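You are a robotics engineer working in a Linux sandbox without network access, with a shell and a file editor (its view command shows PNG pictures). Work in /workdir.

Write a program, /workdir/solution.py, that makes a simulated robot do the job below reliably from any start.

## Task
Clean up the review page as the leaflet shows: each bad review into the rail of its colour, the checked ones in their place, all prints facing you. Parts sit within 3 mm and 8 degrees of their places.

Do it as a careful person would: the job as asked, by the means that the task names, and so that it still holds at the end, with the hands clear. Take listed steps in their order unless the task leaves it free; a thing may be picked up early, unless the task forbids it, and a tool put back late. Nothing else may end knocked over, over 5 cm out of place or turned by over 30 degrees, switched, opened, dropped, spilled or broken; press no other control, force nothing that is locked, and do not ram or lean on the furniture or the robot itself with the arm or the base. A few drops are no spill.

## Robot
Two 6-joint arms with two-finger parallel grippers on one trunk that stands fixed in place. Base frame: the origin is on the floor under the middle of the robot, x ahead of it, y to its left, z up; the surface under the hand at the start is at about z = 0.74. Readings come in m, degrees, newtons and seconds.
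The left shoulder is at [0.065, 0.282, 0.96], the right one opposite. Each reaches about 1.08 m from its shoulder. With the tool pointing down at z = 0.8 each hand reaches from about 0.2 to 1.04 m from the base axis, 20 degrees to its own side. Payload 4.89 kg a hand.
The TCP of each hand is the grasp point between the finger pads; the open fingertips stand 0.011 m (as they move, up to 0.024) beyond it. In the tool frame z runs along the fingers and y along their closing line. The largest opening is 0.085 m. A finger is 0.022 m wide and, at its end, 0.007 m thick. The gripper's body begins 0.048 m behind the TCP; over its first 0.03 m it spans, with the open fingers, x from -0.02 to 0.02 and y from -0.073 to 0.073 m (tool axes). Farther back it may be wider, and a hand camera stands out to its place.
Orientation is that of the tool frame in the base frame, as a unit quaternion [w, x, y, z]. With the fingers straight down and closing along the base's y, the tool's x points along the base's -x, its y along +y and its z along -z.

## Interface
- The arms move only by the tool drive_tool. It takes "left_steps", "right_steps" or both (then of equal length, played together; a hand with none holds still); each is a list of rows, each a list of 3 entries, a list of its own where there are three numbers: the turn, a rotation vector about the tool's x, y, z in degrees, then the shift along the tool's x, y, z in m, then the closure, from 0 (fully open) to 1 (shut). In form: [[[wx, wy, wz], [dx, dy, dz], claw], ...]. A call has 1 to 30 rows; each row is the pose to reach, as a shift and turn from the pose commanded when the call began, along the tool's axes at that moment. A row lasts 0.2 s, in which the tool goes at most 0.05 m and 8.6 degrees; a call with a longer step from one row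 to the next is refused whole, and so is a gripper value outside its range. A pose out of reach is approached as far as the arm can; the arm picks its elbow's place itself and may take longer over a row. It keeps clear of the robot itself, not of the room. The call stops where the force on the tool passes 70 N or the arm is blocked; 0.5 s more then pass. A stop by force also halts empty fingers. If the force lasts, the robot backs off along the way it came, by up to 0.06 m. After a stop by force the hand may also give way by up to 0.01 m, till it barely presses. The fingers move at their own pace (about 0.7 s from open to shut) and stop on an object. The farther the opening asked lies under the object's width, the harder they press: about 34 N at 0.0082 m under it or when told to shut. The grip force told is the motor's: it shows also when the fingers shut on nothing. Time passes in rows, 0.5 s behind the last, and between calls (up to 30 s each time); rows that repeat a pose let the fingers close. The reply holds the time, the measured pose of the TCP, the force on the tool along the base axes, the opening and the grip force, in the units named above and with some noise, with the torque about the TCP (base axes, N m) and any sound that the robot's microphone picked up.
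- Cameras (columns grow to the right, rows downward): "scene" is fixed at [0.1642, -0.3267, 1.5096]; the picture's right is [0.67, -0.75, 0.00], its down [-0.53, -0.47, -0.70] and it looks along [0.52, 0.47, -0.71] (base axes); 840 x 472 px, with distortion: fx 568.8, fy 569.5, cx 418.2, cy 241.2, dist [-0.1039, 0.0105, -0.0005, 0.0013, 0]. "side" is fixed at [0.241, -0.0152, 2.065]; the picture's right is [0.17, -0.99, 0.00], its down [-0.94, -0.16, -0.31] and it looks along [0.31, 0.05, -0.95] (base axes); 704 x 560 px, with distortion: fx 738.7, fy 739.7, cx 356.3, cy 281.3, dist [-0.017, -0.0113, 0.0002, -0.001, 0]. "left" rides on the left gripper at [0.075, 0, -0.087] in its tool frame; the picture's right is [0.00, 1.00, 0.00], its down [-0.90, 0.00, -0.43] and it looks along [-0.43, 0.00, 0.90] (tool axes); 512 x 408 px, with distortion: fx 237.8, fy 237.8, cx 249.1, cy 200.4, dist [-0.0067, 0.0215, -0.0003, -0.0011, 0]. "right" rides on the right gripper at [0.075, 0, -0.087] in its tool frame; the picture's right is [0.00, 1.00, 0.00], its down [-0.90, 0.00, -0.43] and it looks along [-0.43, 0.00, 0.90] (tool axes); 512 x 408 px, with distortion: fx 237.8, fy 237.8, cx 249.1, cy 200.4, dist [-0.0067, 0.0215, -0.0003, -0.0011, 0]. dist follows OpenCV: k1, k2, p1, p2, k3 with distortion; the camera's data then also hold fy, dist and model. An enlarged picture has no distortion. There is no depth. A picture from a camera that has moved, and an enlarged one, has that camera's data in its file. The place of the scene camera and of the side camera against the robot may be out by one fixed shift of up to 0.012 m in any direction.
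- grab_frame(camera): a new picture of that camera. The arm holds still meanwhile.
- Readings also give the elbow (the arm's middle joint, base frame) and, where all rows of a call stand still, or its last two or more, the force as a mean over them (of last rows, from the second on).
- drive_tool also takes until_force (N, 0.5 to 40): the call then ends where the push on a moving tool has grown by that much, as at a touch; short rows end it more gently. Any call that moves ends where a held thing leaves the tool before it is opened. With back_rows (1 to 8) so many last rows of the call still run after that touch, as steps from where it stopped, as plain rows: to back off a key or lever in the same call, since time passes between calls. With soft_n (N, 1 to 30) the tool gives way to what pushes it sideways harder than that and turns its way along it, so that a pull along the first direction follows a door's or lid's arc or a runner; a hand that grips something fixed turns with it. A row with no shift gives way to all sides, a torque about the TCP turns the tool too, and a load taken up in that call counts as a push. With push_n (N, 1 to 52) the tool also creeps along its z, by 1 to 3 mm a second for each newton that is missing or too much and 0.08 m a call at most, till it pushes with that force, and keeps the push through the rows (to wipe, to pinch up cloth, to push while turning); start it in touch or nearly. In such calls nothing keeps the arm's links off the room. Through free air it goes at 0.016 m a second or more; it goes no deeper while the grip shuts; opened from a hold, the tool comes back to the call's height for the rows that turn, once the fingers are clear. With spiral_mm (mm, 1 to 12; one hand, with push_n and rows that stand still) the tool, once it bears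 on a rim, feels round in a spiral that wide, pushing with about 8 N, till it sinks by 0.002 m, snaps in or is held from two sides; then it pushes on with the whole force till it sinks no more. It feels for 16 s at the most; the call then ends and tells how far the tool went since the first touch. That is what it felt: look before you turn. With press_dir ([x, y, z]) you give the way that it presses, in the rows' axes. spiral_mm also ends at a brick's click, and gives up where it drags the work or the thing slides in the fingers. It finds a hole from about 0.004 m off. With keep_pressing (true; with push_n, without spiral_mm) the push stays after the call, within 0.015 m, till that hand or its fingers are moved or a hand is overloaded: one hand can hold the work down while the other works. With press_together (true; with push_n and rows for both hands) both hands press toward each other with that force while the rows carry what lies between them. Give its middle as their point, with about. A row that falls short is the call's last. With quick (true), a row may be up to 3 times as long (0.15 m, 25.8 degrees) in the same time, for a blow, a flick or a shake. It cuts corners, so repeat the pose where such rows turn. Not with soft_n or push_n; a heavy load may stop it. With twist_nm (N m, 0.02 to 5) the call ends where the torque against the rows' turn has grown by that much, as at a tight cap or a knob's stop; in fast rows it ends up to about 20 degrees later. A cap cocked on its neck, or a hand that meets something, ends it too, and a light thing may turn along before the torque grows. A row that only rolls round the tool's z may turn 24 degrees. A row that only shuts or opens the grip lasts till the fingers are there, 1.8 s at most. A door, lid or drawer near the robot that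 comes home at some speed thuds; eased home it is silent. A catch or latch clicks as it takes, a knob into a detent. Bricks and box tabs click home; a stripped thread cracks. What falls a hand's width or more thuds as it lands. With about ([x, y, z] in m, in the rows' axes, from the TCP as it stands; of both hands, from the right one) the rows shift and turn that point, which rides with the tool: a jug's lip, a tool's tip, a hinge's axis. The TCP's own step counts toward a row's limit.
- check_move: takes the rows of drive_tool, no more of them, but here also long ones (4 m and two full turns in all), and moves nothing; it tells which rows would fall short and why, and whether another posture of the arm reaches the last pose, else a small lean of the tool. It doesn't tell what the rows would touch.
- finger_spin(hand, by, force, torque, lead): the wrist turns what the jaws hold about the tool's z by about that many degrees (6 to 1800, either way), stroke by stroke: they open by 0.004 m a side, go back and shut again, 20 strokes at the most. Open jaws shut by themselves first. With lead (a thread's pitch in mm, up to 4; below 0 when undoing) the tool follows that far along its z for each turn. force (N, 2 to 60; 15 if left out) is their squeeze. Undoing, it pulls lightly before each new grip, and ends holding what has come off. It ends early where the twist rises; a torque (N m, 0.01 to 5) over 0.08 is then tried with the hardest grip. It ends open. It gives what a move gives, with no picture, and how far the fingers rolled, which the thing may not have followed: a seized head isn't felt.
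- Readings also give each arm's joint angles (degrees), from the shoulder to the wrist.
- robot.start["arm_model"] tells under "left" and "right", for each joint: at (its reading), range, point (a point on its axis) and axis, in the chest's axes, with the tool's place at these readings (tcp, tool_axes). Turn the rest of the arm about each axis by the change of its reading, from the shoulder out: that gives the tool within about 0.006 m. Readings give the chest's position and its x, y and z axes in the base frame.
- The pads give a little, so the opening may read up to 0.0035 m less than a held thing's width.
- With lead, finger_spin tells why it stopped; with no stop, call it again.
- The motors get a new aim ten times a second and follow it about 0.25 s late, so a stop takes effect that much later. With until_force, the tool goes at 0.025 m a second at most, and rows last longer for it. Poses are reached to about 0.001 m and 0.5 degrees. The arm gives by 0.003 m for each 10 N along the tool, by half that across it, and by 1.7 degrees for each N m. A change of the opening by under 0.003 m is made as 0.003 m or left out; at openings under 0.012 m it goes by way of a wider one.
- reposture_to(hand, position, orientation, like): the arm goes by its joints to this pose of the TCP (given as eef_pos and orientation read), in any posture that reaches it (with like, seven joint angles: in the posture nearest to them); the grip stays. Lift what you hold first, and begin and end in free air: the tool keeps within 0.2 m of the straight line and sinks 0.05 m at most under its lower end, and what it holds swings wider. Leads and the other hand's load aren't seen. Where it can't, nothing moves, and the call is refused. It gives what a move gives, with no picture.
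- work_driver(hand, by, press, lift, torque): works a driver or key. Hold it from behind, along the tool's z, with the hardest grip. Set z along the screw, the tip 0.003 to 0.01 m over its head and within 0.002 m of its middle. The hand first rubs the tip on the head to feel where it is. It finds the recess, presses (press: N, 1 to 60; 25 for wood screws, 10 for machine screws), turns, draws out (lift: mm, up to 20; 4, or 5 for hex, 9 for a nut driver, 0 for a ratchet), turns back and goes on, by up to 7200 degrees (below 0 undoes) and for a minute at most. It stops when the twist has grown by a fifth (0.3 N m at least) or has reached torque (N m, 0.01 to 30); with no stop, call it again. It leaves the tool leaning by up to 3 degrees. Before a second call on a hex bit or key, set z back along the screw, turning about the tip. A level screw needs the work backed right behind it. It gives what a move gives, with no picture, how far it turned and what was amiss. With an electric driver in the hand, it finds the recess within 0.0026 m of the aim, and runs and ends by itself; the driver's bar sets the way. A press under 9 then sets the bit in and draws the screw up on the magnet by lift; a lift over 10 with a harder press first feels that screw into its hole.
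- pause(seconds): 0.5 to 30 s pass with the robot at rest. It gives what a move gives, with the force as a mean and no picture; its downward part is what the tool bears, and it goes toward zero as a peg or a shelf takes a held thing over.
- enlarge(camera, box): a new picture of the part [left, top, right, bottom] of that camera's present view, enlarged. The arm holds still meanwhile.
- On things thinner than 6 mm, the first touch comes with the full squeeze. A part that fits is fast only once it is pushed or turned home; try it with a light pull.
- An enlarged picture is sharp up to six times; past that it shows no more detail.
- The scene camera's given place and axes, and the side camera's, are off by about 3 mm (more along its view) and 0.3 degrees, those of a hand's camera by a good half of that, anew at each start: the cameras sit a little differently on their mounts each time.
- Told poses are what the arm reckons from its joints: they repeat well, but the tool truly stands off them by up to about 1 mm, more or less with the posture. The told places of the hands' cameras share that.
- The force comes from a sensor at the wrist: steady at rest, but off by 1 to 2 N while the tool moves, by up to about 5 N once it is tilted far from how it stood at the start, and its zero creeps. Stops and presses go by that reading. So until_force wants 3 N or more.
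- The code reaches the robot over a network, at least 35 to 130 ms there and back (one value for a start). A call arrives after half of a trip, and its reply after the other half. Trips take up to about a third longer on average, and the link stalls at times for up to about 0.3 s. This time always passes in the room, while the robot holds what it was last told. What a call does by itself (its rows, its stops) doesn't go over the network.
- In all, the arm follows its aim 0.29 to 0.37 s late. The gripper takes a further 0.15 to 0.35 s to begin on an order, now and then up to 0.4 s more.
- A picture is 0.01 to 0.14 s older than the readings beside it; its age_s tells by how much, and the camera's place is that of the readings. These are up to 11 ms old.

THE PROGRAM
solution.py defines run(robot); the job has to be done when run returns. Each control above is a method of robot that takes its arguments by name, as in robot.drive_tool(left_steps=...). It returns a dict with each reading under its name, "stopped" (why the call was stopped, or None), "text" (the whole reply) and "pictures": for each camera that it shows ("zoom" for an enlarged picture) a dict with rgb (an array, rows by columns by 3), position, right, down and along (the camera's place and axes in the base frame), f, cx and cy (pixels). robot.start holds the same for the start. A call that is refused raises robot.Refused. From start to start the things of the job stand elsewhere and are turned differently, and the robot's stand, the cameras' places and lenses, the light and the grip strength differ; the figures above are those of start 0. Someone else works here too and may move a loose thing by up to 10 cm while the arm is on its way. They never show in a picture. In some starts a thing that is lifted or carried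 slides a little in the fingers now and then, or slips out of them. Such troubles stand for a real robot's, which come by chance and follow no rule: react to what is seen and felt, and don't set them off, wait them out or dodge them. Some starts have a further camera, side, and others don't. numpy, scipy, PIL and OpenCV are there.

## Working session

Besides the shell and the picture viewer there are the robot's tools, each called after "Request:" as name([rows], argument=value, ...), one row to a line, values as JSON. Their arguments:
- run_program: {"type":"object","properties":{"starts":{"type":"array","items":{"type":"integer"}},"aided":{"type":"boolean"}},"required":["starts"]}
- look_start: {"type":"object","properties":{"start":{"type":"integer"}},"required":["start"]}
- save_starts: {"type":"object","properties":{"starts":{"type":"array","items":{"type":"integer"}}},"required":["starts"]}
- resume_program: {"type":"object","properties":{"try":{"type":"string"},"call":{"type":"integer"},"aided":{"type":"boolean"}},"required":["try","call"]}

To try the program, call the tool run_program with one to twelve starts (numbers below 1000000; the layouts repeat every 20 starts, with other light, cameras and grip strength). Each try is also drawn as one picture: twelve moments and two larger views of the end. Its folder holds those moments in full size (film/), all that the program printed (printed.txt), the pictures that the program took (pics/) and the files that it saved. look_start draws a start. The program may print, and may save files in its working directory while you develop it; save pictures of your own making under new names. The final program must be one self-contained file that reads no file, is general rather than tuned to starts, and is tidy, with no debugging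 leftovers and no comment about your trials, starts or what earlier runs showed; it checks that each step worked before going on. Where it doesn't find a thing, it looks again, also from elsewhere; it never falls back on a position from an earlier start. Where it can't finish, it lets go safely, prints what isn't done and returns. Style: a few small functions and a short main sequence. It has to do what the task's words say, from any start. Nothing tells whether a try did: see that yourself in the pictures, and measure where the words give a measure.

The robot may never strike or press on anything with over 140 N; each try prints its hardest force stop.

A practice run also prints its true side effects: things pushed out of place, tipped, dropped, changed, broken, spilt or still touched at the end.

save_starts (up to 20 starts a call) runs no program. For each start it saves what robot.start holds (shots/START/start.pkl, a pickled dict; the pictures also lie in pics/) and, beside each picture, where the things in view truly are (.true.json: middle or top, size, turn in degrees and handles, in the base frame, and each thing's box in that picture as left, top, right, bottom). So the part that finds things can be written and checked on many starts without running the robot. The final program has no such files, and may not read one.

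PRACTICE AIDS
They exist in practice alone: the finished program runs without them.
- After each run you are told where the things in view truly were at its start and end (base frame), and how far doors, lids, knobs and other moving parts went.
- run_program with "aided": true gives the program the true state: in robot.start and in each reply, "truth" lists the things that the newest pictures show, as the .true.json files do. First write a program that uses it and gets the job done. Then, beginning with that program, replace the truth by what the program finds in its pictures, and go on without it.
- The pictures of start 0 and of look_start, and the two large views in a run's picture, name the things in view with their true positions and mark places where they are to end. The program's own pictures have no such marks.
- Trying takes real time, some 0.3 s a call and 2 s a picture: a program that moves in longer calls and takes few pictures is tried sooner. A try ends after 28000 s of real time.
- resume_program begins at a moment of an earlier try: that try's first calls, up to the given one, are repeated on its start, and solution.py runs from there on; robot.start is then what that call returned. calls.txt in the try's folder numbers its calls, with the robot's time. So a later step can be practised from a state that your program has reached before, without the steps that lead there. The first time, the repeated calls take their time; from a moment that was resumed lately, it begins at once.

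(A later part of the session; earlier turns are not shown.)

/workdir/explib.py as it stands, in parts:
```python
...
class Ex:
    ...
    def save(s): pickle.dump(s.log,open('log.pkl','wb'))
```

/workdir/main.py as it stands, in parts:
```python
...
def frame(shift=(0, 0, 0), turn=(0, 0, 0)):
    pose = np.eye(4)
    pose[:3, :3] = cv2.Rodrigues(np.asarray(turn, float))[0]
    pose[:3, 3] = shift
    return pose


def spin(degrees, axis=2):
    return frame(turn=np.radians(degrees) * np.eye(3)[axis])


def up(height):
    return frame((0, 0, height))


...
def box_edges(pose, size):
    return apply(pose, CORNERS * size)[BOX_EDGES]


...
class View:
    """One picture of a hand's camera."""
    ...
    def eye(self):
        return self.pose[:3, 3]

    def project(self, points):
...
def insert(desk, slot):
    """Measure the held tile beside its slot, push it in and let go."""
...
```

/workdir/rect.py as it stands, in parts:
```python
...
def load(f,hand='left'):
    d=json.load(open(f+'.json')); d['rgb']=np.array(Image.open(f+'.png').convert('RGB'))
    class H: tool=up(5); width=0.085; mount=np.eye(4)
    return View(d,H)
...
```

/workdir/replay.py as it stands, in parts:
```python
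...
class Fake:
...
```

```bash
cd /workdir && cat build.sh devtail.py replay.py grab.py t_held.py mont.py; ls runs | tail -30
```

```text
#!/bin/bash
# usage: build.sh [drop chance] [move chance] [seed]
cd /workdir; { cat main.py; echo "_DROP = ${1:-0}; _MOVE = ${2:-0}; _SEED = ${3:-0}"; cat devtail.py; } > solution.py


import pickle as _pickle, time as _time, io as _io, contextlib as _cl, traceback as _tb
_run = run
_DROP = globals().get('_DROP', 0)      # chance of a staged drop per carry
_MOVE = globals().get('_MOVE', 0)      # chance of a staged error in the holder's believed place
class _Spy:
    def __init__(s, robot):
        s._r = robot; s.start = robot.start; s.Refused = robot.Refused
        s.log = [('start', {}, s._strip(robot.start))]; s.last = robot.start
        s.rng = np.random.default_rng(int(abs(robot.start['left_eef_pos'][0]) * 1e4 + robot.start['pictures']['left']['rgb'].sum()) + globals().get('_SEED', 0)); s.cool = 0
    def _strip(s, r):
        d = {k: v for k, v in r.items() if k != 'pictures'}
        d['pictures'] = {c: {k: v for k, v in p.items() if k != 'rgb'} for c, p in (r.get('pictures') or {}).items()}
        return d
    def _call(s, n, kw):
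        if n == 'drive_tool' and _DROP and len(kw) == 1:
            key = next(iter(kw)); rows = kw[key]; h = key[:-6]
            far = [k for k, row in enumerate(rows) if np.hypot(*row[1][:2]) > 0.01]
            if rows[0][2] == 1 and s.last[h + '_width'] > 0.006 and len(far) > 3 and s.cool <= 0 and s.rng.random() < _DROP:
                k = int(s.rng.choice(far)); s.cool = 1
                more = [[r[0], r[1], 1.0 if j < k - 1 else max(1 - s.last[h + '_width'] / 0.085 - 0.1, 0)] for j, r in enumerate(rows[:k + 3])]
                s._r.drive_tool(**{key: more})
                r = dict(s._r.drive_tool(**{key: [[[0, 0, 0], [0, 0, 0], 1.0]] * 2})); r['stopped'] = 'staged drop'
                return r
        return getattr(s._r, n)(**kw)
    def __getattr__(s, n):
        def f(**kw):
            r = s._call(n, kw)
            if 'left_width' in r: s.last = r
            s.log.append((n, kw, s._strip(r)))
            for line in r.get('text', '').split('\n'):
                if 'heard' in line: print('   ## call', len(s.log) - 1, line)
            if r.get('stopped') and 'changed by as much' not in r['stopped'] and 'sank and bears' not in r['stopped']: print('   ## call', len(s.log) - 1, r['stopped'])
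            if r.get('pictures'): print('      pic', len(s.log) - 1)
            return r
        return f
def run(robot):
    spy = _Spy(robot); t0 = _time.process_time(); buf = _io.StringIO()
    g = globals(); fill0, tf0 = g['fill'], g['take_from']
    def fill1(desk, slot):
        spy.cool = 0; return fill0(desk, slot)
    def tf1(desk, source, *a):
        if _MOVE and source.rack is desk.holder and spy.rng.random() < _MOVE:
            d = spy.rng.uniform(-1, 1, 2) * 0.075
            if spy.rng.random() < 0.4: d = np.array([[0.068, 0], [-0.068, 0], [0, 0.062], [0, -0.062], [0.068, 0.031], [-0.068, 0.031]][spy.rng.integers(6)])
            print('staged move', d.round(3)); desk.holder.pose = desk.holder.pose @ frame((*d, 0))
        return tf0(desk, source, *a)
    g['fill'], g['take_from'] = fill1, tf1
    try:
        with _cl.redirect_stdout(buf):
            try: _run(spy)
            except Exception: print('CRASH', _tb.format_exc())
    finally:
        g['fill'], g['take_from'] = fill0, tf0
        _pickle.dump(spy.log, open('log.pkl', 'wb')); out = buf.getvalue().replace('np.float64', '').replace('np.int64', ''); open('out.txt', 'w').write(out)
        L = out.split('\n')
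        print('troubles', sum(l.startswith('Trouble') for l in L), 'staged', out.count('## call') and out.count('staged drop'), 'pushes', out.count('pushed'), 'cpu', round(_time.process_time() - t0), '|', ' | '.join(l[:100] for l in L if l.startswith(('Given', 'Not done', 'Done', 'CRASH'))))
import pickle, glob, os, sys, numpy as np
from PIL import Image
class End(BaseException): pass
class Fake:
    class Refused(Exception): pass
    def __init__(s, run):
        s.L = pickle.load(open(run + '/log.pkl', 'rb')); s.i = 0
        files = sorted(f for f in glob.glob(run + '/pics/*.png') if not os.path.basename(f).startswith('000_'))
        files.sort(key=lambda f: int(os.path.basename(f).split('_')[0]))
        s.files = dict(zip([i for i, (n, kw, r) in enumerate(s.L) if i and r['pictures']], files))
        s.start = s.L[0][2]
        for c, p in s.start['pictures'].items(): p['rgb'] = np.array(Image.open(f'{run}/pics/000_{c}.png').convert('RGB'))
    def get(s, i):
        r = dict(s.L[i][2])
        if i in s.files: r['pictures'] = {c: dict(p, rgb=np.array(Image.open(s.files[i]).convert('RGB'))) for c, p in r['pictures'].items()}
        return r
    def __getattr__(s, n):
        def f(**kw):
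            if s.i + 1 >= len(s.L): raise End('log over')
            if s.L[s.i + 1][0] != n:
                if n == 'drive_tool': return next(s.get(j) for j in range(s.i, -1, -1) if 'left_width' in s.L[j][2])
                j = s.i + 1
                while j < len(s.L) and s.L[j][0] == 'drive_tool': j += 1
                if j >= len(s.L) or s.L[j][0] != n: raise End(f'diverged at {s.i} {n}')
                s.i = j - 1
            s.i += 1
            return s.get(s.i)
        return f
if __name__ == '__main__':
    import main
    try: main.run(Fake(sys.argv[1]))
    except End as e: print(e)
"""Replay runs and keep the inputs of measure_held."""
import main, replay, pickle, sys, io, contextlib, copy, numpy as np
out=[]
for run in sys.argv[2:]:
    F=replay.Fake(run); mh=main.measure_held; tk=main.take; state={}
    def take(*a): state['first']=True; return tk(*a)
    def spy(view,tile,colour):
        v=copy.copy(view); v.hand=type('H',(),{})(); mount=view.hand.mount.copy(); v.told=view.told@mount; v.hand=None
        t=min(F.L[F.i][2].get('truth') or [None],key=lambda t:t and np.linalg.norm(np.array(t['centre'])-tile[:3,3]))
        out.append(dict(run=run,i=F.i,view=v,tile=tile,colour=colour,first=state.pop('first',False),truth=t,hand=view.hand.name)); return mh(view,tile,colour)
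    main.measure_held=spy; main.take=take
    with contextlib.redirect_stdout(io.StringIO()):
        try: main.run(F)
        except replay.End as e: print(e,file=sys.stderr)
    main.measure_held=mh; main.take=tk
pickle.dump(out,open(sys.argv[1],'wb')); print(len(out))
import main,pickle,numpy as np,sys,io,contextlib
from main import *
class H: mount=np.eye(4)
D=pickle.load(open('/tmp/held.pkl','rb'))
for d in D: d['view'].hand=H
for shrink in ((0,0,0),(0,0.0002,0.0014),(0,0.0005,0.0014),(0,0.0005,0.001),(0,0.0002,0.001)):
    main.TILE_OUTLINE=TILE-shrink; R={}
    for d in D:
        with contextlib.redirect_stdout(io.StringIO()): p=measure_held(d['view'],d['tile'],d['colour'])
        e=inv(d['tile'])@p
        if d['first'] and e[2,3]>-0.003: R.setdefault((d['run'][5:],d['hand']),[]).append(np.r_[e[:3,3]*1000,np.degrees(turn_of(e))[0],(p[:3,3]-d['truth']['centre'])*1000])
    print(shrink)
    if len(R)<=6:
        for k,v in R.items(): print('  ',k,len(v),np.mean(v,0).round(2),np.std(v,0).round(2))
    M=np.array([np.mean(v,0) for v in R.values()]); print('   all',M.mean(0).round(2),M.std(0).round(2))
import sys
from PIL import Image
def mont(out, files, cols=2, scale=1.0):
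    ims=[Image.open(f).convert('RGB') for f in files]
    ims=[i.resize((int(i.width*scale),int(i.height*scale)),Image.LANCZOS) for i in ims]
    w=max(i.width for i in ims);h=max(i.height for i in ims)
    rows=(len(ims)+cols-1)//cols
    M=Image.new('RGB',(w*cols,h*rows))
    for k,i in enumerate(ims): M.paste(i,((k%cols)*w,(k//cols)*h))
    M.save(out)
if __name__=='__main__':
    mont(sys.argv[1],sys.argv[4:],int(sys.argv[2]),float(sys.argv[3]))
007_start0
008_start1
008_start2
008_start3
008_start4
008_start5
008_start6
008_start7
008_start8
009_start11
009_start12
009_start13
009_start14
009_start15
009_start16
009_start17
009_start18
009_start19
009_start9
010_start0
011_start0
012_start0
013_start4
013_start9
014_start10
014_start11
014_start14
014_start15
014_start19
014_start5
```

```bash
cd /workdir && ls runs/014_start10 runs/014_start10/film; sed -n 1,200p runs/014_start10/out.txt | tail -60; sed -n 85,105p runs/014_start10/calls.txt | cut -c1-250; cat runs/014_start10/printed.txt | cut -c1-400 | tail
```

```text
runs/014_start10:
calls.txt
film
film.png
log.pkl
out.txt
pics
printed.txt
solution.py

runs/014_start10/film:
00_0s.png
01_46s.png
02_95s.png
03_138s.png
04_201s.png
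05_317s.png
06_442s.png
07_685s.png
08_799s.png
09_935s.png
10_1156s.png
11_1293s.png
  pushed [-0.31  0.15  3.4 ]
      pic 235
  relocate page [ 0.68 -0.36] 0.02 0.83
      pic 236
read page [0.023 0.301] red 1.161
  above 0.0
      pic 239
  strays red []
      pic 243
  strays red []
      pic 247
  strays red []
      pic 253
  strays red []
      pic 259
  strays red []
      pic 263
  strays red []
      pic 267
  strays red []
      pic 271
  strays red []
Trouble: a red tile can't be found
      pic 276
  strays red []
      pic 280
  strays red []
      pic 286
  strays red []
      pic 290
  strays red []
      pic 296
  strays red []
      pic 300
  strays red []
      pic 304
  strays red []
      pic 308
  strays red []
Trouble: a red tile can't be found
      pic 313
  strays red []
      pic 317
  strays red []
      pic 323
  strays red []
      pic 327
  strays red []
      pic 333
  strays red []
Trouble: neither arm reaches there
      pic 342
  strays red []
      pic 346
  strays red []
      pic 350
  strays red []
      pic 354
  strays red []
      pic 358
85 78.9 s drive_tool
86 78.9 s grab_frame
87 80.1 s drive_tool
88 82.4 s drive_tool
89 84.0 s drive_tool
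90 85.7 s drive_tool
91 85.7 s check_move
92 88.2 s drive_tool
93 88.2 s enlarge
94 89.4 s drive_tool
95 90.7 s drive_tool
96 90.7 s check_move
97 92.0 s drive_tool
98 92.0 s grab_frame
99 92.2 s check_move
100 95.5 s drive_tool
101 95.5 s check_move
102 96.6 s drive_tool
103 96.6 s check_move
104 97.7 s drive_tool
105 97.8 s check_move
troubles 21 staged 0 pushes 13 cpu 44 | Not done: places for tiles in red
```

```bash
cd /workdir && python3 -c "
import pickle,numpy as np
L=pickle.load(open('runs/014_start10/log.pkl','rb'))
for i in range(86,100):
    n,kw,r=L[i]
    print(i,n,{k:(len(v) if isinstance(v,list) else v) for k,v in kw.items()}, r.get('time_s'), r.get('left_eef_pos'), r.get('left_width'), r.get('left_force'), r.get('stopped'))
    if 'truth' in r:
        for t in r['truth']:
            if 'red' in str(t.get('name','')) or 'red' in str(t): print('     ',{k:v for k,v in t.items() if k in('name','centre','turn')})
print(L[94][2]['text'])
"
```

```text
86 grab_frame {'camera': 'left'} None None None None None
87 drive_tool {'left_steps': 2} 80.1 [0.7513, 0.2023, 0.8694] 0.0304 [0.2, 0.7, 0.0] None
88 drive_tool {'left_steps': 6, 'until_force': 6} 82.4 [0.7513, 0.2026, 0.829] 0.0304 [0.0, 0.6, 0.6] None
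89 drive_tool {'left_steps': 2} 84.0 [0.7513, 0.2026, 0.8289] 0.012 [-0.5, 0.2, 0.3] None
90 drive_tool {'left_steps': 5} 85.7 [0.7509, 0.2025, 0.8539] 0.012 [0.1, 0.4, -0.3] None
91 check_move {'left_steps': 6} None None None None None
92 drive_tool {'left_steps': 9} 88.2 [0.7404, 0.4111, 0.9191] 0.012 [0.1, 0.3, 0.3] None
93 enlarge {'camera': 'left', 'box': 4} None None None None None
94 drive_tool {'left_steps': 4} 89.4 [0.774, 0.4096, 0.8684] 0.0 [0.0, 0.4, 0.0] stopped in row 4 (left hand): the held thing left the tool; the commanded pose is now the measured one
95 drive_tool {'left_steps': 3} 90.7 [0.774, 0.4095, 0.9207] 0.0 [-0.3, 0.6, 0.6] None
96 check_move {'left_steps': 2} None None None None None
97 drive_tool {'left_steps': 3} 92.0 [0.7541, 0.4093, 0.9604] 0.0851 [-0.1, 0.6, 0.3] None
98 grab_frame {'camera': 'left'} None None None None None
99 check_move {'left_steps': 24} None None None None None
time_s: 89.4
left_eef_pos: [0.774, 0.4096, 0.8684]
left_orientation: [-0.002, 0.708, -0.706, -0.003]
left_force: [0.0, 0.4, 0.0]
left_moment: [-0.03, -0.01, 0.01]
left_width: 0.0
left_finger_force: 15.5
left_joint angles: [-9.8, 37.3, 0.0, 81.2, 118.5, 90.4, 80.3]
left_elbow: [0.3151, 0.4569, 1.2979]
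right_eef_pos: [0.4796, -0.5594, 1.0807]
right_orientation: [0.0, 0.0, 1.0, -0.004]
right_force: [-0.1, -0.2, 0.5]
right_moment: [0.04, -0.04, 0.01]
right_width: 0.0851
right_finger_force: 0.0
right_joint angles: [-35.8, -9.1, 0.0, 107.5, 98.6, 90.4, -35.8]
right_elbow: [0.01, -0.375, 1.3799]
left joints allow a turn about the tool's z of: [250.0, -90.0]
chest position: [-0.0001, 0.0001, 0.9599]
chest axes: [[1.0, 0.0, 0.0], [0.0, 1.0, -0.0001], [0.0, 0.0001, 1.0]]
stopped in row 4 (left hand): the held thing left the tool; the commanded pose is now the measured one
```

```bash
cd /workdir && python3 -c "
import pickle,numpy as np,replay
F=replay.Fake('runs/014_start10')
print({i:F.files[i] for i in F.files if 84<i<125})
for i in (86,93,98,104,108,112):
    r=F.L[i][2]
    if 'truth' in r:
        for t in r['truth']:
            if 'red' in str(t): print(i,'     ',t)
"; python3 mont.py /tmp/m.png 3 0.8 runs/014_start10/film/02_95s.png runs/014_start10/film/03_138s.png  runs/014_start10/film/11_1293s.png
```

```text
{86: 'runs/014_start10/pics/097_left.png', 93: 'runs/014_start10/pics/105_zoom.png', 98: 'runs/014_start10/pics/111_left.png', 107: 'runs/014_start10/pics/122_left.png', 111: 'runs/014_start10/pics/127_left.png', 117: 'runs/014_start10/pics/134_right.png', 121: 'runs/014_start10/pics/139_right.png'}
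```

View /tmp/m.png

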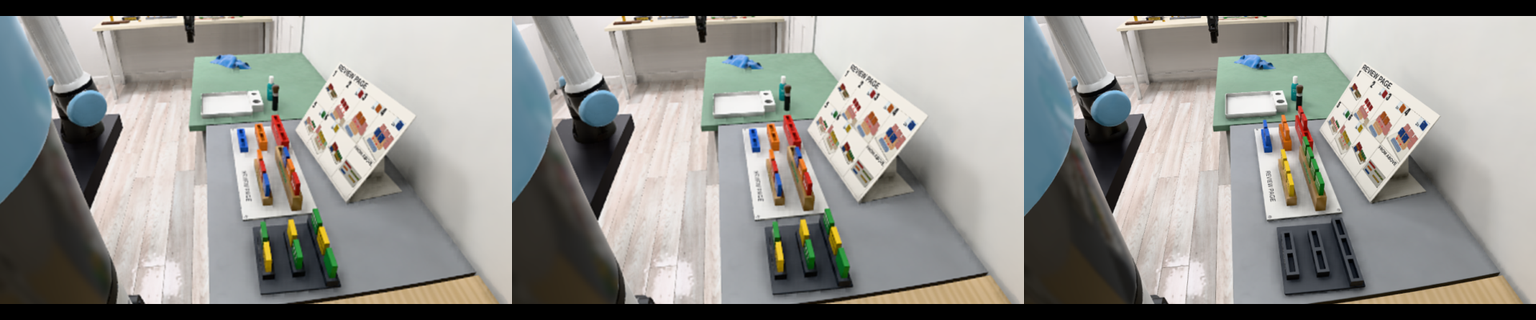

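```bash
cd /workdir && python3 mont.py /tmp/m.png 3 1.0 runs/014_start10/pics/105_zoom.png runs/014_start10/pics/111_left.png runs/014_start10/pics/122_left.png runs/014_start10/pics/127_left.png runs/014_start10/pics/000_left.png; ls runs/014_start10/pics | head -8; python3 -c "
import pickle
L=pickle.load(open('runs/014_start10/log.pkl','rb'))
print(L[0][2].keys()); print([k for k in L[98][2]])
import json,glob
for f in glob.glob('shots/10/pics/*scene*.true.json'):
    for t in json.load(open(f)): print(t)
"
```

```text
000_left.json
000_left.png
000_right.json
000_right.png
000_scene.json
000_scene.png
000_side.json
000_side.png
dict_keys(['stopped', 'text', 'time_s', 'left_eef_pos', 'left_orientation', 'left_force', 'left_moment', 'left_width', 'left_finger_force', 'left_joint angles', 'left_elbow', 'right_eef_pos', 'right_orientation', 'right_force', 'right_moment', 'right_width', 'right_finger_force', 'right_joint angles', 'right_elbow', 'chest position', 'chest axes', 'truth', 'arm_model', 'pictures'])
['stopped', 'text', 'taken', 'truth', 'pictures']
time_s
things
```

View /tmp/m.png

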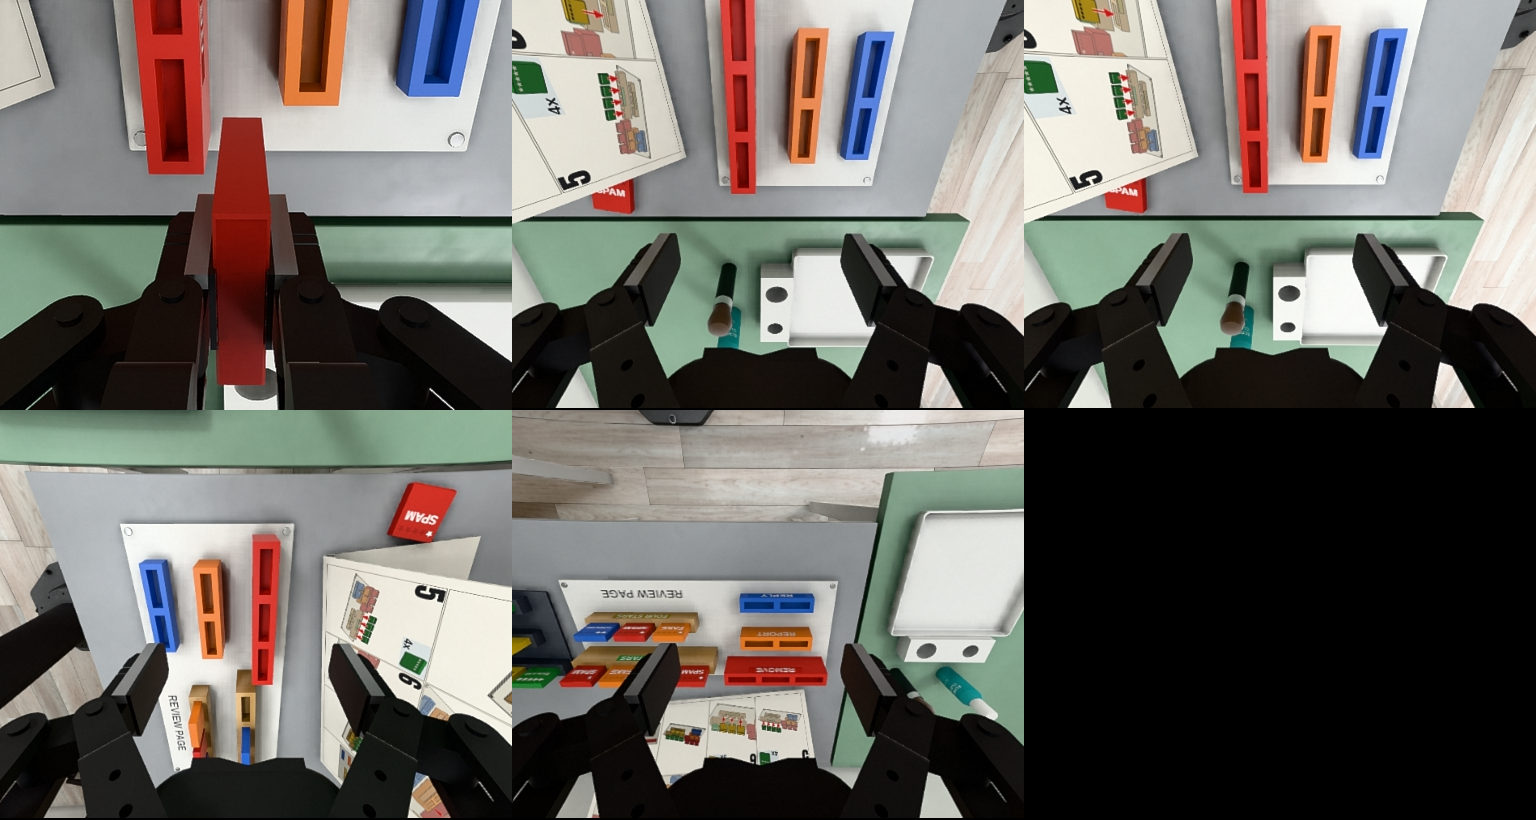

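```bash
cd /workdir && python3 -c "
import json,glob,numpy as np
for s in range(20):
    T={}
    for f in glob.glob(f'shots/{s}/pics/*.true.json'):
        for t in json.load(open(f))['things']: T[t['name']]=t
    if s==0:
        for k,t in T.items(): print({a:b for a,b in t.items() if a!='box'})
    print(s,[(k,t.get('centre'),t.get('size'),t.get('turn')) for k,t in T.items() if 'leaf' in k or 'page' in k])
" | cut -c1-330
```

```text
{'name': 'fake review tile', 'centre': [0.7, 0.078, 0.811], 'size': [0.05, 0.012, 0.058], 'yaw': -90.0, 'tilt': 0, 'foot_top_z': [0.782, 0.84]}
{'name': 'spam tile', 'centre': [0.7, 0.016, 0.811], 'size': [0.05, 0.012, 0.058], 'yaw': -90.0, 'tilt': 0, 'foot_top_z': [0.782, 0.84]}
{'name': 'complaint tile', 'centre': [0.7, 0.14, 0.811], 'size': [0.05, 0.012, 0.058], 'yaw': -90.0, 'tilt': 0, 'foot_top_z': [0.782, 0.84]}
{'name': 'five-star tile', 'centre': [0.695, -0.225, 0.781], 'size': [0.05, 0.012, 0.058], 'yaw': 87.0, 'tilt': 0, 'foot_top_z': [0.752, 0.81]}
{'name': 'four-star tile', 'centre': [0.698, -0.163, 0.781], 'size': [0.05, 0.012, 0.058], 'yaw': -93.0, 'tilt': 0, 'foot_top_z': [0.752, 0.81]}
{'name': 'tile holder', 'centre': [0.63, -0.16, 0.754], 'size': [0.194, 0.18, 0.028], 'yaw': -93.0, 'tilt': 0, 'foot_top_z': [0.74, 0.768]}
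{'name': 'leaflet', 'centre': [0.904, 0.139, 0.873], 'size': [0.42, 0.193, 0.265], 'yaw': -96.0, 'tilt': 0, 'foot_top_z': [0.74, 1.005]}
0 [('leaflet', [0.904, 0.139, 0.873], [0.42, 0.193, 0.265], None)]
1 []
2 [('leaflet', [0.877, 0.086, 0.873], [0.42, 0.193, 0.265], None)]
3 [('leaflet', [0.854, -0.045, 0.873], [0.42, 0.193, 0.265], None)]
4 []
5 [('leaflet', [0.881, -0.038, 0.873], [0.42, 0.193, 0.265], None)]
6 []
7 []
8 []
9 [('leaflet', [0.829, 0.005, 0.873], [0.42, 0.193, 0.265], None)]
10 []
11 []
12 [('leaflet', [0.849, 0.223, 0.873], [0.42, 0.193, 0.265], None)]
13 [('leaflet', [0.845, 0.075, 0.873], [0.42, 0.193, 0.265], None)]
14 []
15 []
16 []
17 [('leaflet', [0.824, 0.223, 0.873], [0.42, 0.193, 0.265], None)]
18 []
19 [('leaflet', [0.883, 0.027, 0.873], [0.42, 0.193, 0.265], None)]
```

```bash
cd /workdir && python3 mont.py /tmp/m.png 4 0.55 $(for s in 0 1 2 3 4 5 6 7 8 9 10 11; do ls shots/$s/pics/*scene.png; done)
```

```text
(no output)
```

View /tmp/m.png

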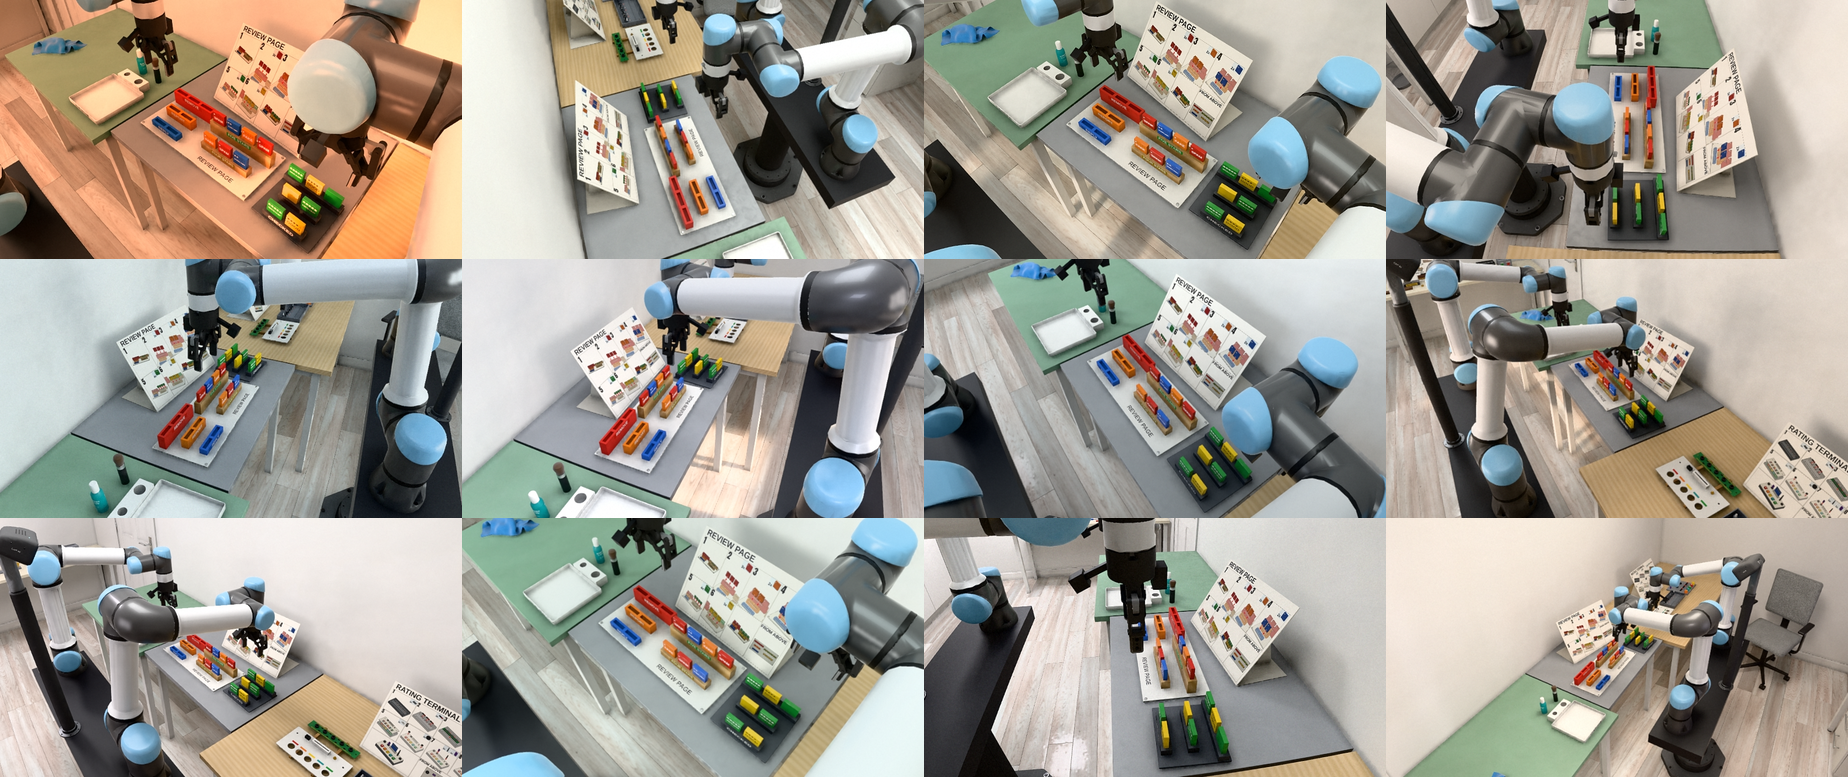

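```bash
cd /workdir && cat > /tmp/leaf.py <<'E'
import pickle,glob,numpy as np,re,json
seen={}
for run in sorted(glob.glob('runs/*start*')):
    s=int(run.split('start')[1])
    try: L=pickle.load(open(run+'/log.pkl','rb'))
    except Exception as e: continue
    lf=None; tiles=[]
    for e in L:
        r=e[2] if len(e)>2 else {}
        for t in (r.get('truth') or []) if isinstance(r,dict) else []:
            if t['name']=='leaflet' and lf is None: lf=t
            if 'tile'==t['name'][-4:] and abs(t['centre'][2]-0.811)<0.001: tiles.append(t['centre'])
    if lf and tiles:
        T=np.array(tiles); x=np.median(T[:,0]); ys=T[abs(T[:,0]-x)<0.002,1]
        seen[s]=(x,(ys.min()+ys.max())/2,lf)
for s,(x,y,lf) in sorted(seen.items()):
    print(s,round(x,3),round(y,3),(np.array(lf['centre'])-(x,y,0)).round(3),lf['yaw'],lf['size'])
E
python3 /tmp/leaf.py
```

```text
0 0.7 0.109 [0.204 0.03  0.873] -96.0 [0.42, 0.193, 0.265]
1 0.65 0.109 [ 0.234 -0.038  0.873] -97.0 [0.42, 0.193, 0.265]
2 0.65 -0.041 [0.227 0.127 0.873] -99.0 [0.42, 0.193, 0.265]
3 0.65 -0.041 [ 0.204 -0.004  0.873] -95.0 [0.42, 0.193, 0.265]
4 0.75 0.158 [ 0.224 -0.044  0.873] -96.0 [0.42, 0.193, 0.265]
5 0.7 0.008 [ 0.181 -0.046  0.873] -90.0 [0.42, 0.193, 0.265]
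6 0.7 0.059 [0.2   0.102 0.873] -88.0 [0.42, 0.193, 0.265]
7 0.75 0.058 [0.224 0.004 0.873] -84.0 [0.42, 0.193, 0.265]
8 0.7 0.009 [ 0.241 -0.047  0.873] -87.0 [0.42, 0.193, 0.265]
9 0.65 0.009 [ 0.179 -0.004  0.873] -92.0 [0.42, 0.193, 0.265]
10 0.75 0.109 [0.221 0.11  0.873] -83.0 [0.42, 0.193, 0.265]
11 0.7 0.059 [ 0.204 -0.06   0.873] -103.0 [0.42, 0.193, 0.265]
12 0.65 0.109 [0.199 0.114 0.873] -84.0 [0.42, 0.193, 0.265]
13 0.6 0.058 [0.245 0.016 0.873] -86.0 [0.42, 0.193, 0.265]
14 0.6 0.009 [ 0.211 -0.008  0.873] -92.0 [0.42, 0.193, 0.265]
15 0.7 0.059 [0.23  0.109 0.873] -101.0 [0.42, 0.193, 0.265]
16 0.6 0.059 [0.246 0.074 0.873] -85.0 [0.42, 0.193, 0.265]
17 0.6 0.158 [0.224 0.064 0.873] -88.0 [0.42, 0.193, 0.265]
18 0.7 0.109 [0.229 0.009 0.873] -97.0 [0.42, 0.193, 0.265]
19 0.65 0.059 [ 0.233 -0.032  0.873] -96.0 [0.42, 0.193, 0.265]
```

```bash
cd /workdir && cat > /tmp/ov.py <<'E'
import sys; sys.path.insert(0,'/workdir')
import pickle,numpy as np,cv2,main
from main import *
from PIL import Image
class H: mount=np.eye(4); tool=frame((5,5,5)); width=0.085
ims=[]
for s,cam in ((3,'scene'),(10,'scene'),(1,'scene'),(4,'scene')):
    st=pickle.load(open(f'/workdir/shots/{s}/start.pkl','rb'))
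    c,yaw={3:((0.854,-0.045),-5),10:((0.971,0.219),7),1:((0.884,0.071),-7),4:((0.974,0.114),-6)}[s]
    v=View(st['pictures'][cam],H); P=frame((*c,0.74))@spin(yaw)
    im=cv2.resize(st['pictures'][cam]['rgb'],None,fx=3,fy=3,interpolation=cv2.INTER_CUBIC)
    card=P@frame((-0.0965,0,0))@spin(27,axis=1)@up(0.1485)
    E=np.concatenate([box_edges(card,(0.002,0.42,0.297)),box_edges(P@frame((0,0,0.001)),(0.193,0.3,0.002))])
    px=(v.project(E)+0.5)*3
    for a,b in px: cv2.line(im,tuple(a.astype(int)),tuple(b.astype(int)),(255,0,255),1)
    lo=px.reshape(-1,2).min(0).astype(int)-60; lo=np.maximum(lo,0)
    ims.append(cv2.resize(im[lo[1]:lo[1]+800,lo[0]:lo[0]+800],(600,600)))
Image.fromarray(np.hstack(ims[:3])).save('/tmp/m.png')
E
python3 /tmp/ov.py
```

```text
(no output)
```

View /tmp/m.png

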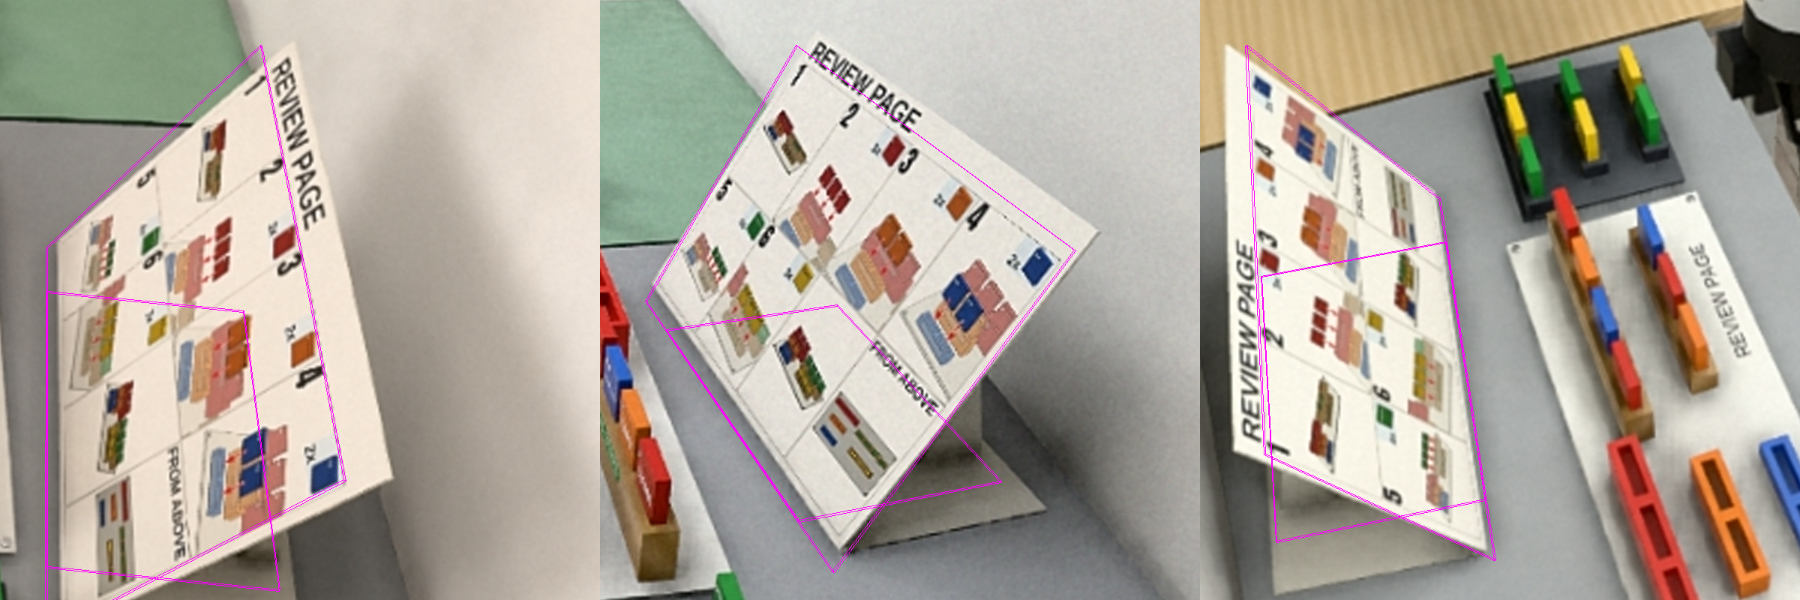

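```bash
cd /workdir && cat > /tmp/ov.py <<'E'
import sys; sys.path.insert(0,'/workdir')
import pickle,numpy as np,cv2,main,replay
from main import *
from PIL import Image
class H: mount=np.eye(4); tool=frame((5,5,5)); width=0.085
ims=[]
F=replay.Fake('/workdir/runs/014_start10'); P=frame((0.971,0.219,0.74))@spin(7)
idx=[i for i in F.files if 'zoom' not in F.files[i]]
for i in idx[1:4]+[111,117,121]:
    pic=next(iter(F.get(i)['pictures'].values())); v=View(pic,H)
    im=pic['rgb'].copy()
    card=P@frame((-0.0935,0,0.002))@spin(35,axis=1)@up(0.160)
    E=np.concatenate([box_edges(card,(0.002,0.42,0.32)),box_edges(P@frame((0,0,0.001)),(0.193,0.42,0.002))])
    pts=E[:,0,None]+np.linspace(0,1,60)[:,None]*(E[:,1]-E[:,0])[:,None]
    for q in v.project(pts).reshape(-1,2): cv2.circle(im,tuple(q.round().astype(int)),0,(255,0,255),-1)
    ims.append(im)
Image.fromarray(np.vstack([np.hstack(ims[:3]),np.hstack(ims[3:])])).save('/tmp/m.png')
E
python3 /tmp/ov.py
```

```text
(no output)
```

View /tmp/m.png

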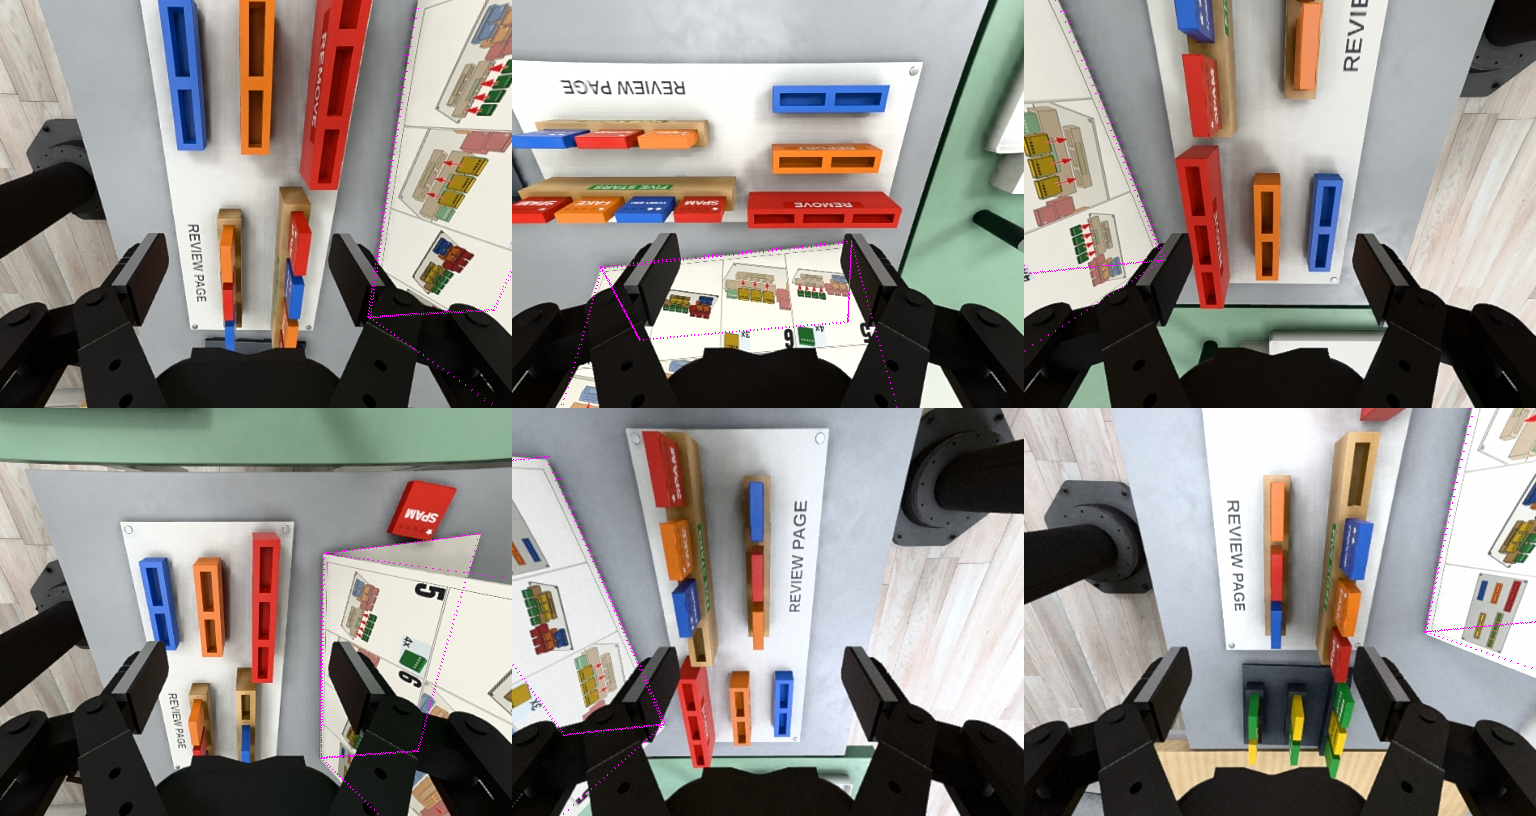

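```bash
cd /workdir && python3 - <<'E'
import pickle,numpy as np,collections,re
C=collections.Counter()
for s in (5,11,14,19):
    L=pickle.load(open(f'runs/014_start{s}/log.pkl','rb')); k=0
    for i,(n,kw,r) in enumerate(L):
        if n=='check_move' and 'fall short' in r['text']:
            C[re.sub(r'[-\d.]+','#',r['text'])[:400]]+=1
            if s==14 or (s==11 and k<4):
                k+=1
                rows=next(iter(kw.values())); h=next(iter(kw))[:-6]
                last=next(L[j][2] for j in range(i,-1,-1) if 'left_width' in L[j][2])
                print(s,i,h,len(rows),last[h+'_eef_pos'],last[h+'_joint angles'],r['text'][:420]); print('    rolls',[round(x[0][2]) for x in rows])
for k,v in C.most_common(12): print(v,k)
E
```

```text
11 292 left 30 [0.6587, 0.0289, 0.9228] [25.2, 29.3, 0.0, 93.5, 141.2, 98.3, 24.0] left hand would fall short: row 11, 13, 14 (row 11: joint 3 at its end (1 is at the shoulder); short by 0.005 m and 1.0 degrees; another posture of the arm reaches the last pose)
    rolls [6, 12, 24, 30, 42, 49, 61, 67, 80, 87, 93, 93, 93, 77, 69, 53, 46, 30, 22, 6, -2, -10, -26, -34, -49, -57, -73, -81, -89, -89]
11 302 right 26 [0.6473, -0.2732, 0.8251] [1.3, 28.6, 0.0, 104.2, 132.6, 90.0, 94.4] right hand would fall short: row 24, 25, 26 (row 24: joint 6 at its end (1 is at the shoulder); short by 0.005 m and 116.0 degrees; another posture of the arm reaches the last pose)
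    rolls [0, -8, -16, -24, -32, -40, -48, -56, -64, -72, -80, -88, -96, -104, -112, -119, -127, -135, -143, -151, -159, -167, -175, 177, 177, 177]
11 303 right 27 [0.6473, -0.2732, 0.8251] [1.3, 28.6, 0.0, 104.2, 132.6, 90.0, 94.4] right hand would fall short: row 24, 25, 26, 27 (row 24: joint 6 at its end (1 is at the shoulder); short by 0.007 m and 126.0 degrees; another posture of the arm reaches the last pose)
    rolls [0, -8, -16, -24, -32, -40, -48, -56, -64, -72, -80, -88, -96, -104, -112, -120, -128, -136, -144, -152, -160, -168, -176, 176, 176, 176, 176]
11 372 right 26 [0.5859, -0.1761, 0.8247] [11.6, 25.9, 0.0, 108.7, 134.4, 90.1, 105.2] right hand would fall short: row 24, 25, 26 (row 24: joint 6 at its end (1 is at the shoulder); short by 0.005 m and 124.0 degrees; another posture of the arm reaches the last pose)
    rolls [0, -8, -16, -24, -32, -40, -48, -56, -64, -72, -80, -88, -96, -104, -112, -120, -128, -136, -144, -152, -160, -168, -176, 176, 176, 176]
14 328 left 30 [0.5594, -0.0214, 0.9225] [34.0, 24.5, 0.0, 100.7, 142.1, 101.2, 32.3] left hand would fall short: row 10, 11, 12, 13, 14, 15, 16 (row 10: joint 3 at its end (1 is at the shoulder); short by 0.017 m and 5.0 degrees; another posture of the arm reaches the last pose)
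    rolls [6, 12, 23, 29, 42, 48, 60, 66, 79, 85, 91, 91, 91, 76, 68, 52, 44, 29, 21, 5, -3, -11, -26, -34, -50, -58, -73, -81, -89, -89]
14 338 right 26 [0.6594, -0.311, 0.8253] [-2.4, 28.9, 0.0, 103.6, 132.6, 90.1, 89.9] right hand would fall short: row 24, 25, 26 (row 24: joint 6 at its end (1 is at the shoulder); short by 0.006 m and 114.0 degrees; another posture of the arm reaches the last pose)
    rolls [0, -8, -16, -24, -32, -40, -48, -55, -63, -71, -79, -87, -95, -103, -111, -119, -127, -135, -143, -151, -158, -166, -174, 178, 178, 178]
14 339 right 27 [0.6594, -0.311, 0.8253] [-2.4, 28.9, 0.0, 103.6, 132.6, 90.1, 89.9] right hand would fall short: row 24, 25, 26, 27 (row 24: joint 6 at its end (1 is at the shoulder); short by 0.007 m and 127.0 degrees; another posture of the arm reaches the last pose)
    rolls [0, -8, -16, -24, -32, -40, -48, -56, -63, -71, -79, -87, -95, -103, -111, -119, -127, -135, -143, -151, -159, -167, -175, 178, 178, 178, 178]
14 416 right 24 [0.6062, 0.0995, 0.9203] [33.3, 39.5, 0.0, 69.1, 108.6, 90.1, 123.8] right hand would fall short: row 23, 24 (row 23: joint 6 at its end (1 is at the shoulder); short by 0.002 m and 124.0 degrees; another posture of the arm reaches the last pose)
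    rolls [-8, -16, -24, -31, -39, -47, -55, -63, -71, -78, -86, -94, -102, -110, -118, -125, -133, -141, -149, -157, -165, -173, 180, 180]
14 439 left 26 [0.5961, -0.2154, 0.8247] [40.5, 55.8, 0.0, 54.0, 109.7, 89.8, -51.7] left hand would fall short: row 24, 25, 26 (row 24: joint 6 at its end (1 is at the shoulder); short by 0.003 m and 66.0 degrees; another posture of the arm reaches the last pose)
    rolls [0, -8, -16, -24, -32, -40, -48, -55, -63, -71, -79, -87, -95, -103, -111, -119, -127, -135, -143, -150, -158, -166, -174, 178, 178, 178]
14 440 left 27 [0.5961, -0.2154, 0.8247] [40.5, 55.8, 0.0, 54.0, 109.7, 89.8, -51.7] left hand would fall short: row 24, 25, 26, 27 (row 24: joint 6 at its end (1 is at the shoulder); short by 0.004 m and 63.0 degrees; another posture of the arm reaches the last pose)
    rolls [0, -8, -16, -24, -32, -40, -48, -55, -63, -71, -79, -87, -95, -103, -111, -119, -127, -135, -143, -150, -158, -166, -174, 178, 178, 178, 178]
14 493 left 23 [0.485, 0.0098, 0.9004] [35.6, 18.1, 0.0, 114.4, 148.9, 101.5, 34.1] left hand would fall short: row 18 (row 18: joint 3 at its end (1 is at the shoulder); short by 0.011 m and 0.0 degrees; another posture of the arm reaches the last pose)
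    rolls [0, -6, -12, -18, -24, -30, -36, -42, -49, -55, -61, -67, -74, -80, -87, -87, -87, -87, -87, -88, -89, -89, -89]
6 right hand would fall short: row #, #, # (row #: joint # at its end (# is at the shoulder); short by # m and # degrees; another posture of the arm reaches the last pose)
6 right hand would fall short: row #, #, #, # (row #: joint # at its end (# is at the shoulder); short by # m and # degrees; another posture of the arm reaches the last pose)
4 left hand would fall short: row #, #, # (row #: joint # at its end (# is at the shoulder); short by # m and # degrees; another posture of the arm reaches the last pose)
3 left hand would fall short: row #, #, #, #, # (row #: joint # at its end (# is at the shoulder); short by # m and # degrees; another posture of the arm reaches the last pose)
2 left hand would fall short: row #, #, #, # (row #: joint # at its end (# is at the shoulder); short by # m and # degrees; another posture of the arm reaches the last pose)
2 left hand would fall short: row # (row #: joint # at its end (# is at the shoulder); short by # m and # degrees; another posture of the arm reaches the last pose)
1 right hand would fall short: row #, #, #, # (row #: joint # at its end (# is at the shoulder); short by # m and # degrees; no clear posture reaches the last pose from here)
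1 left hand would fall short: row #, #, #, #, #, #, #, #, #, # (row #: joint # at its end (# is at the shoulder); short by # m and # degrees; another posture of the arm reaches the last pose)
1 right hand would fall short: row #, #, #, #, #, #, # (row #: joint # at its end (# is at the shoulder); short by # m and # degrees; another posture of the arm reaches the last pose)
1 left hand would fall short: row #, #, #, #, #, #, # (row #: joint # at its end (# is at the shoulder); short by # m and # degrees; another posture of the arm reaches the last pose)
1 right hand would fall short: row #, # (row #: joint # at its end (# is at the shoulder); short by # m and # degrees; another posture of the arm reaches the last pose)
```

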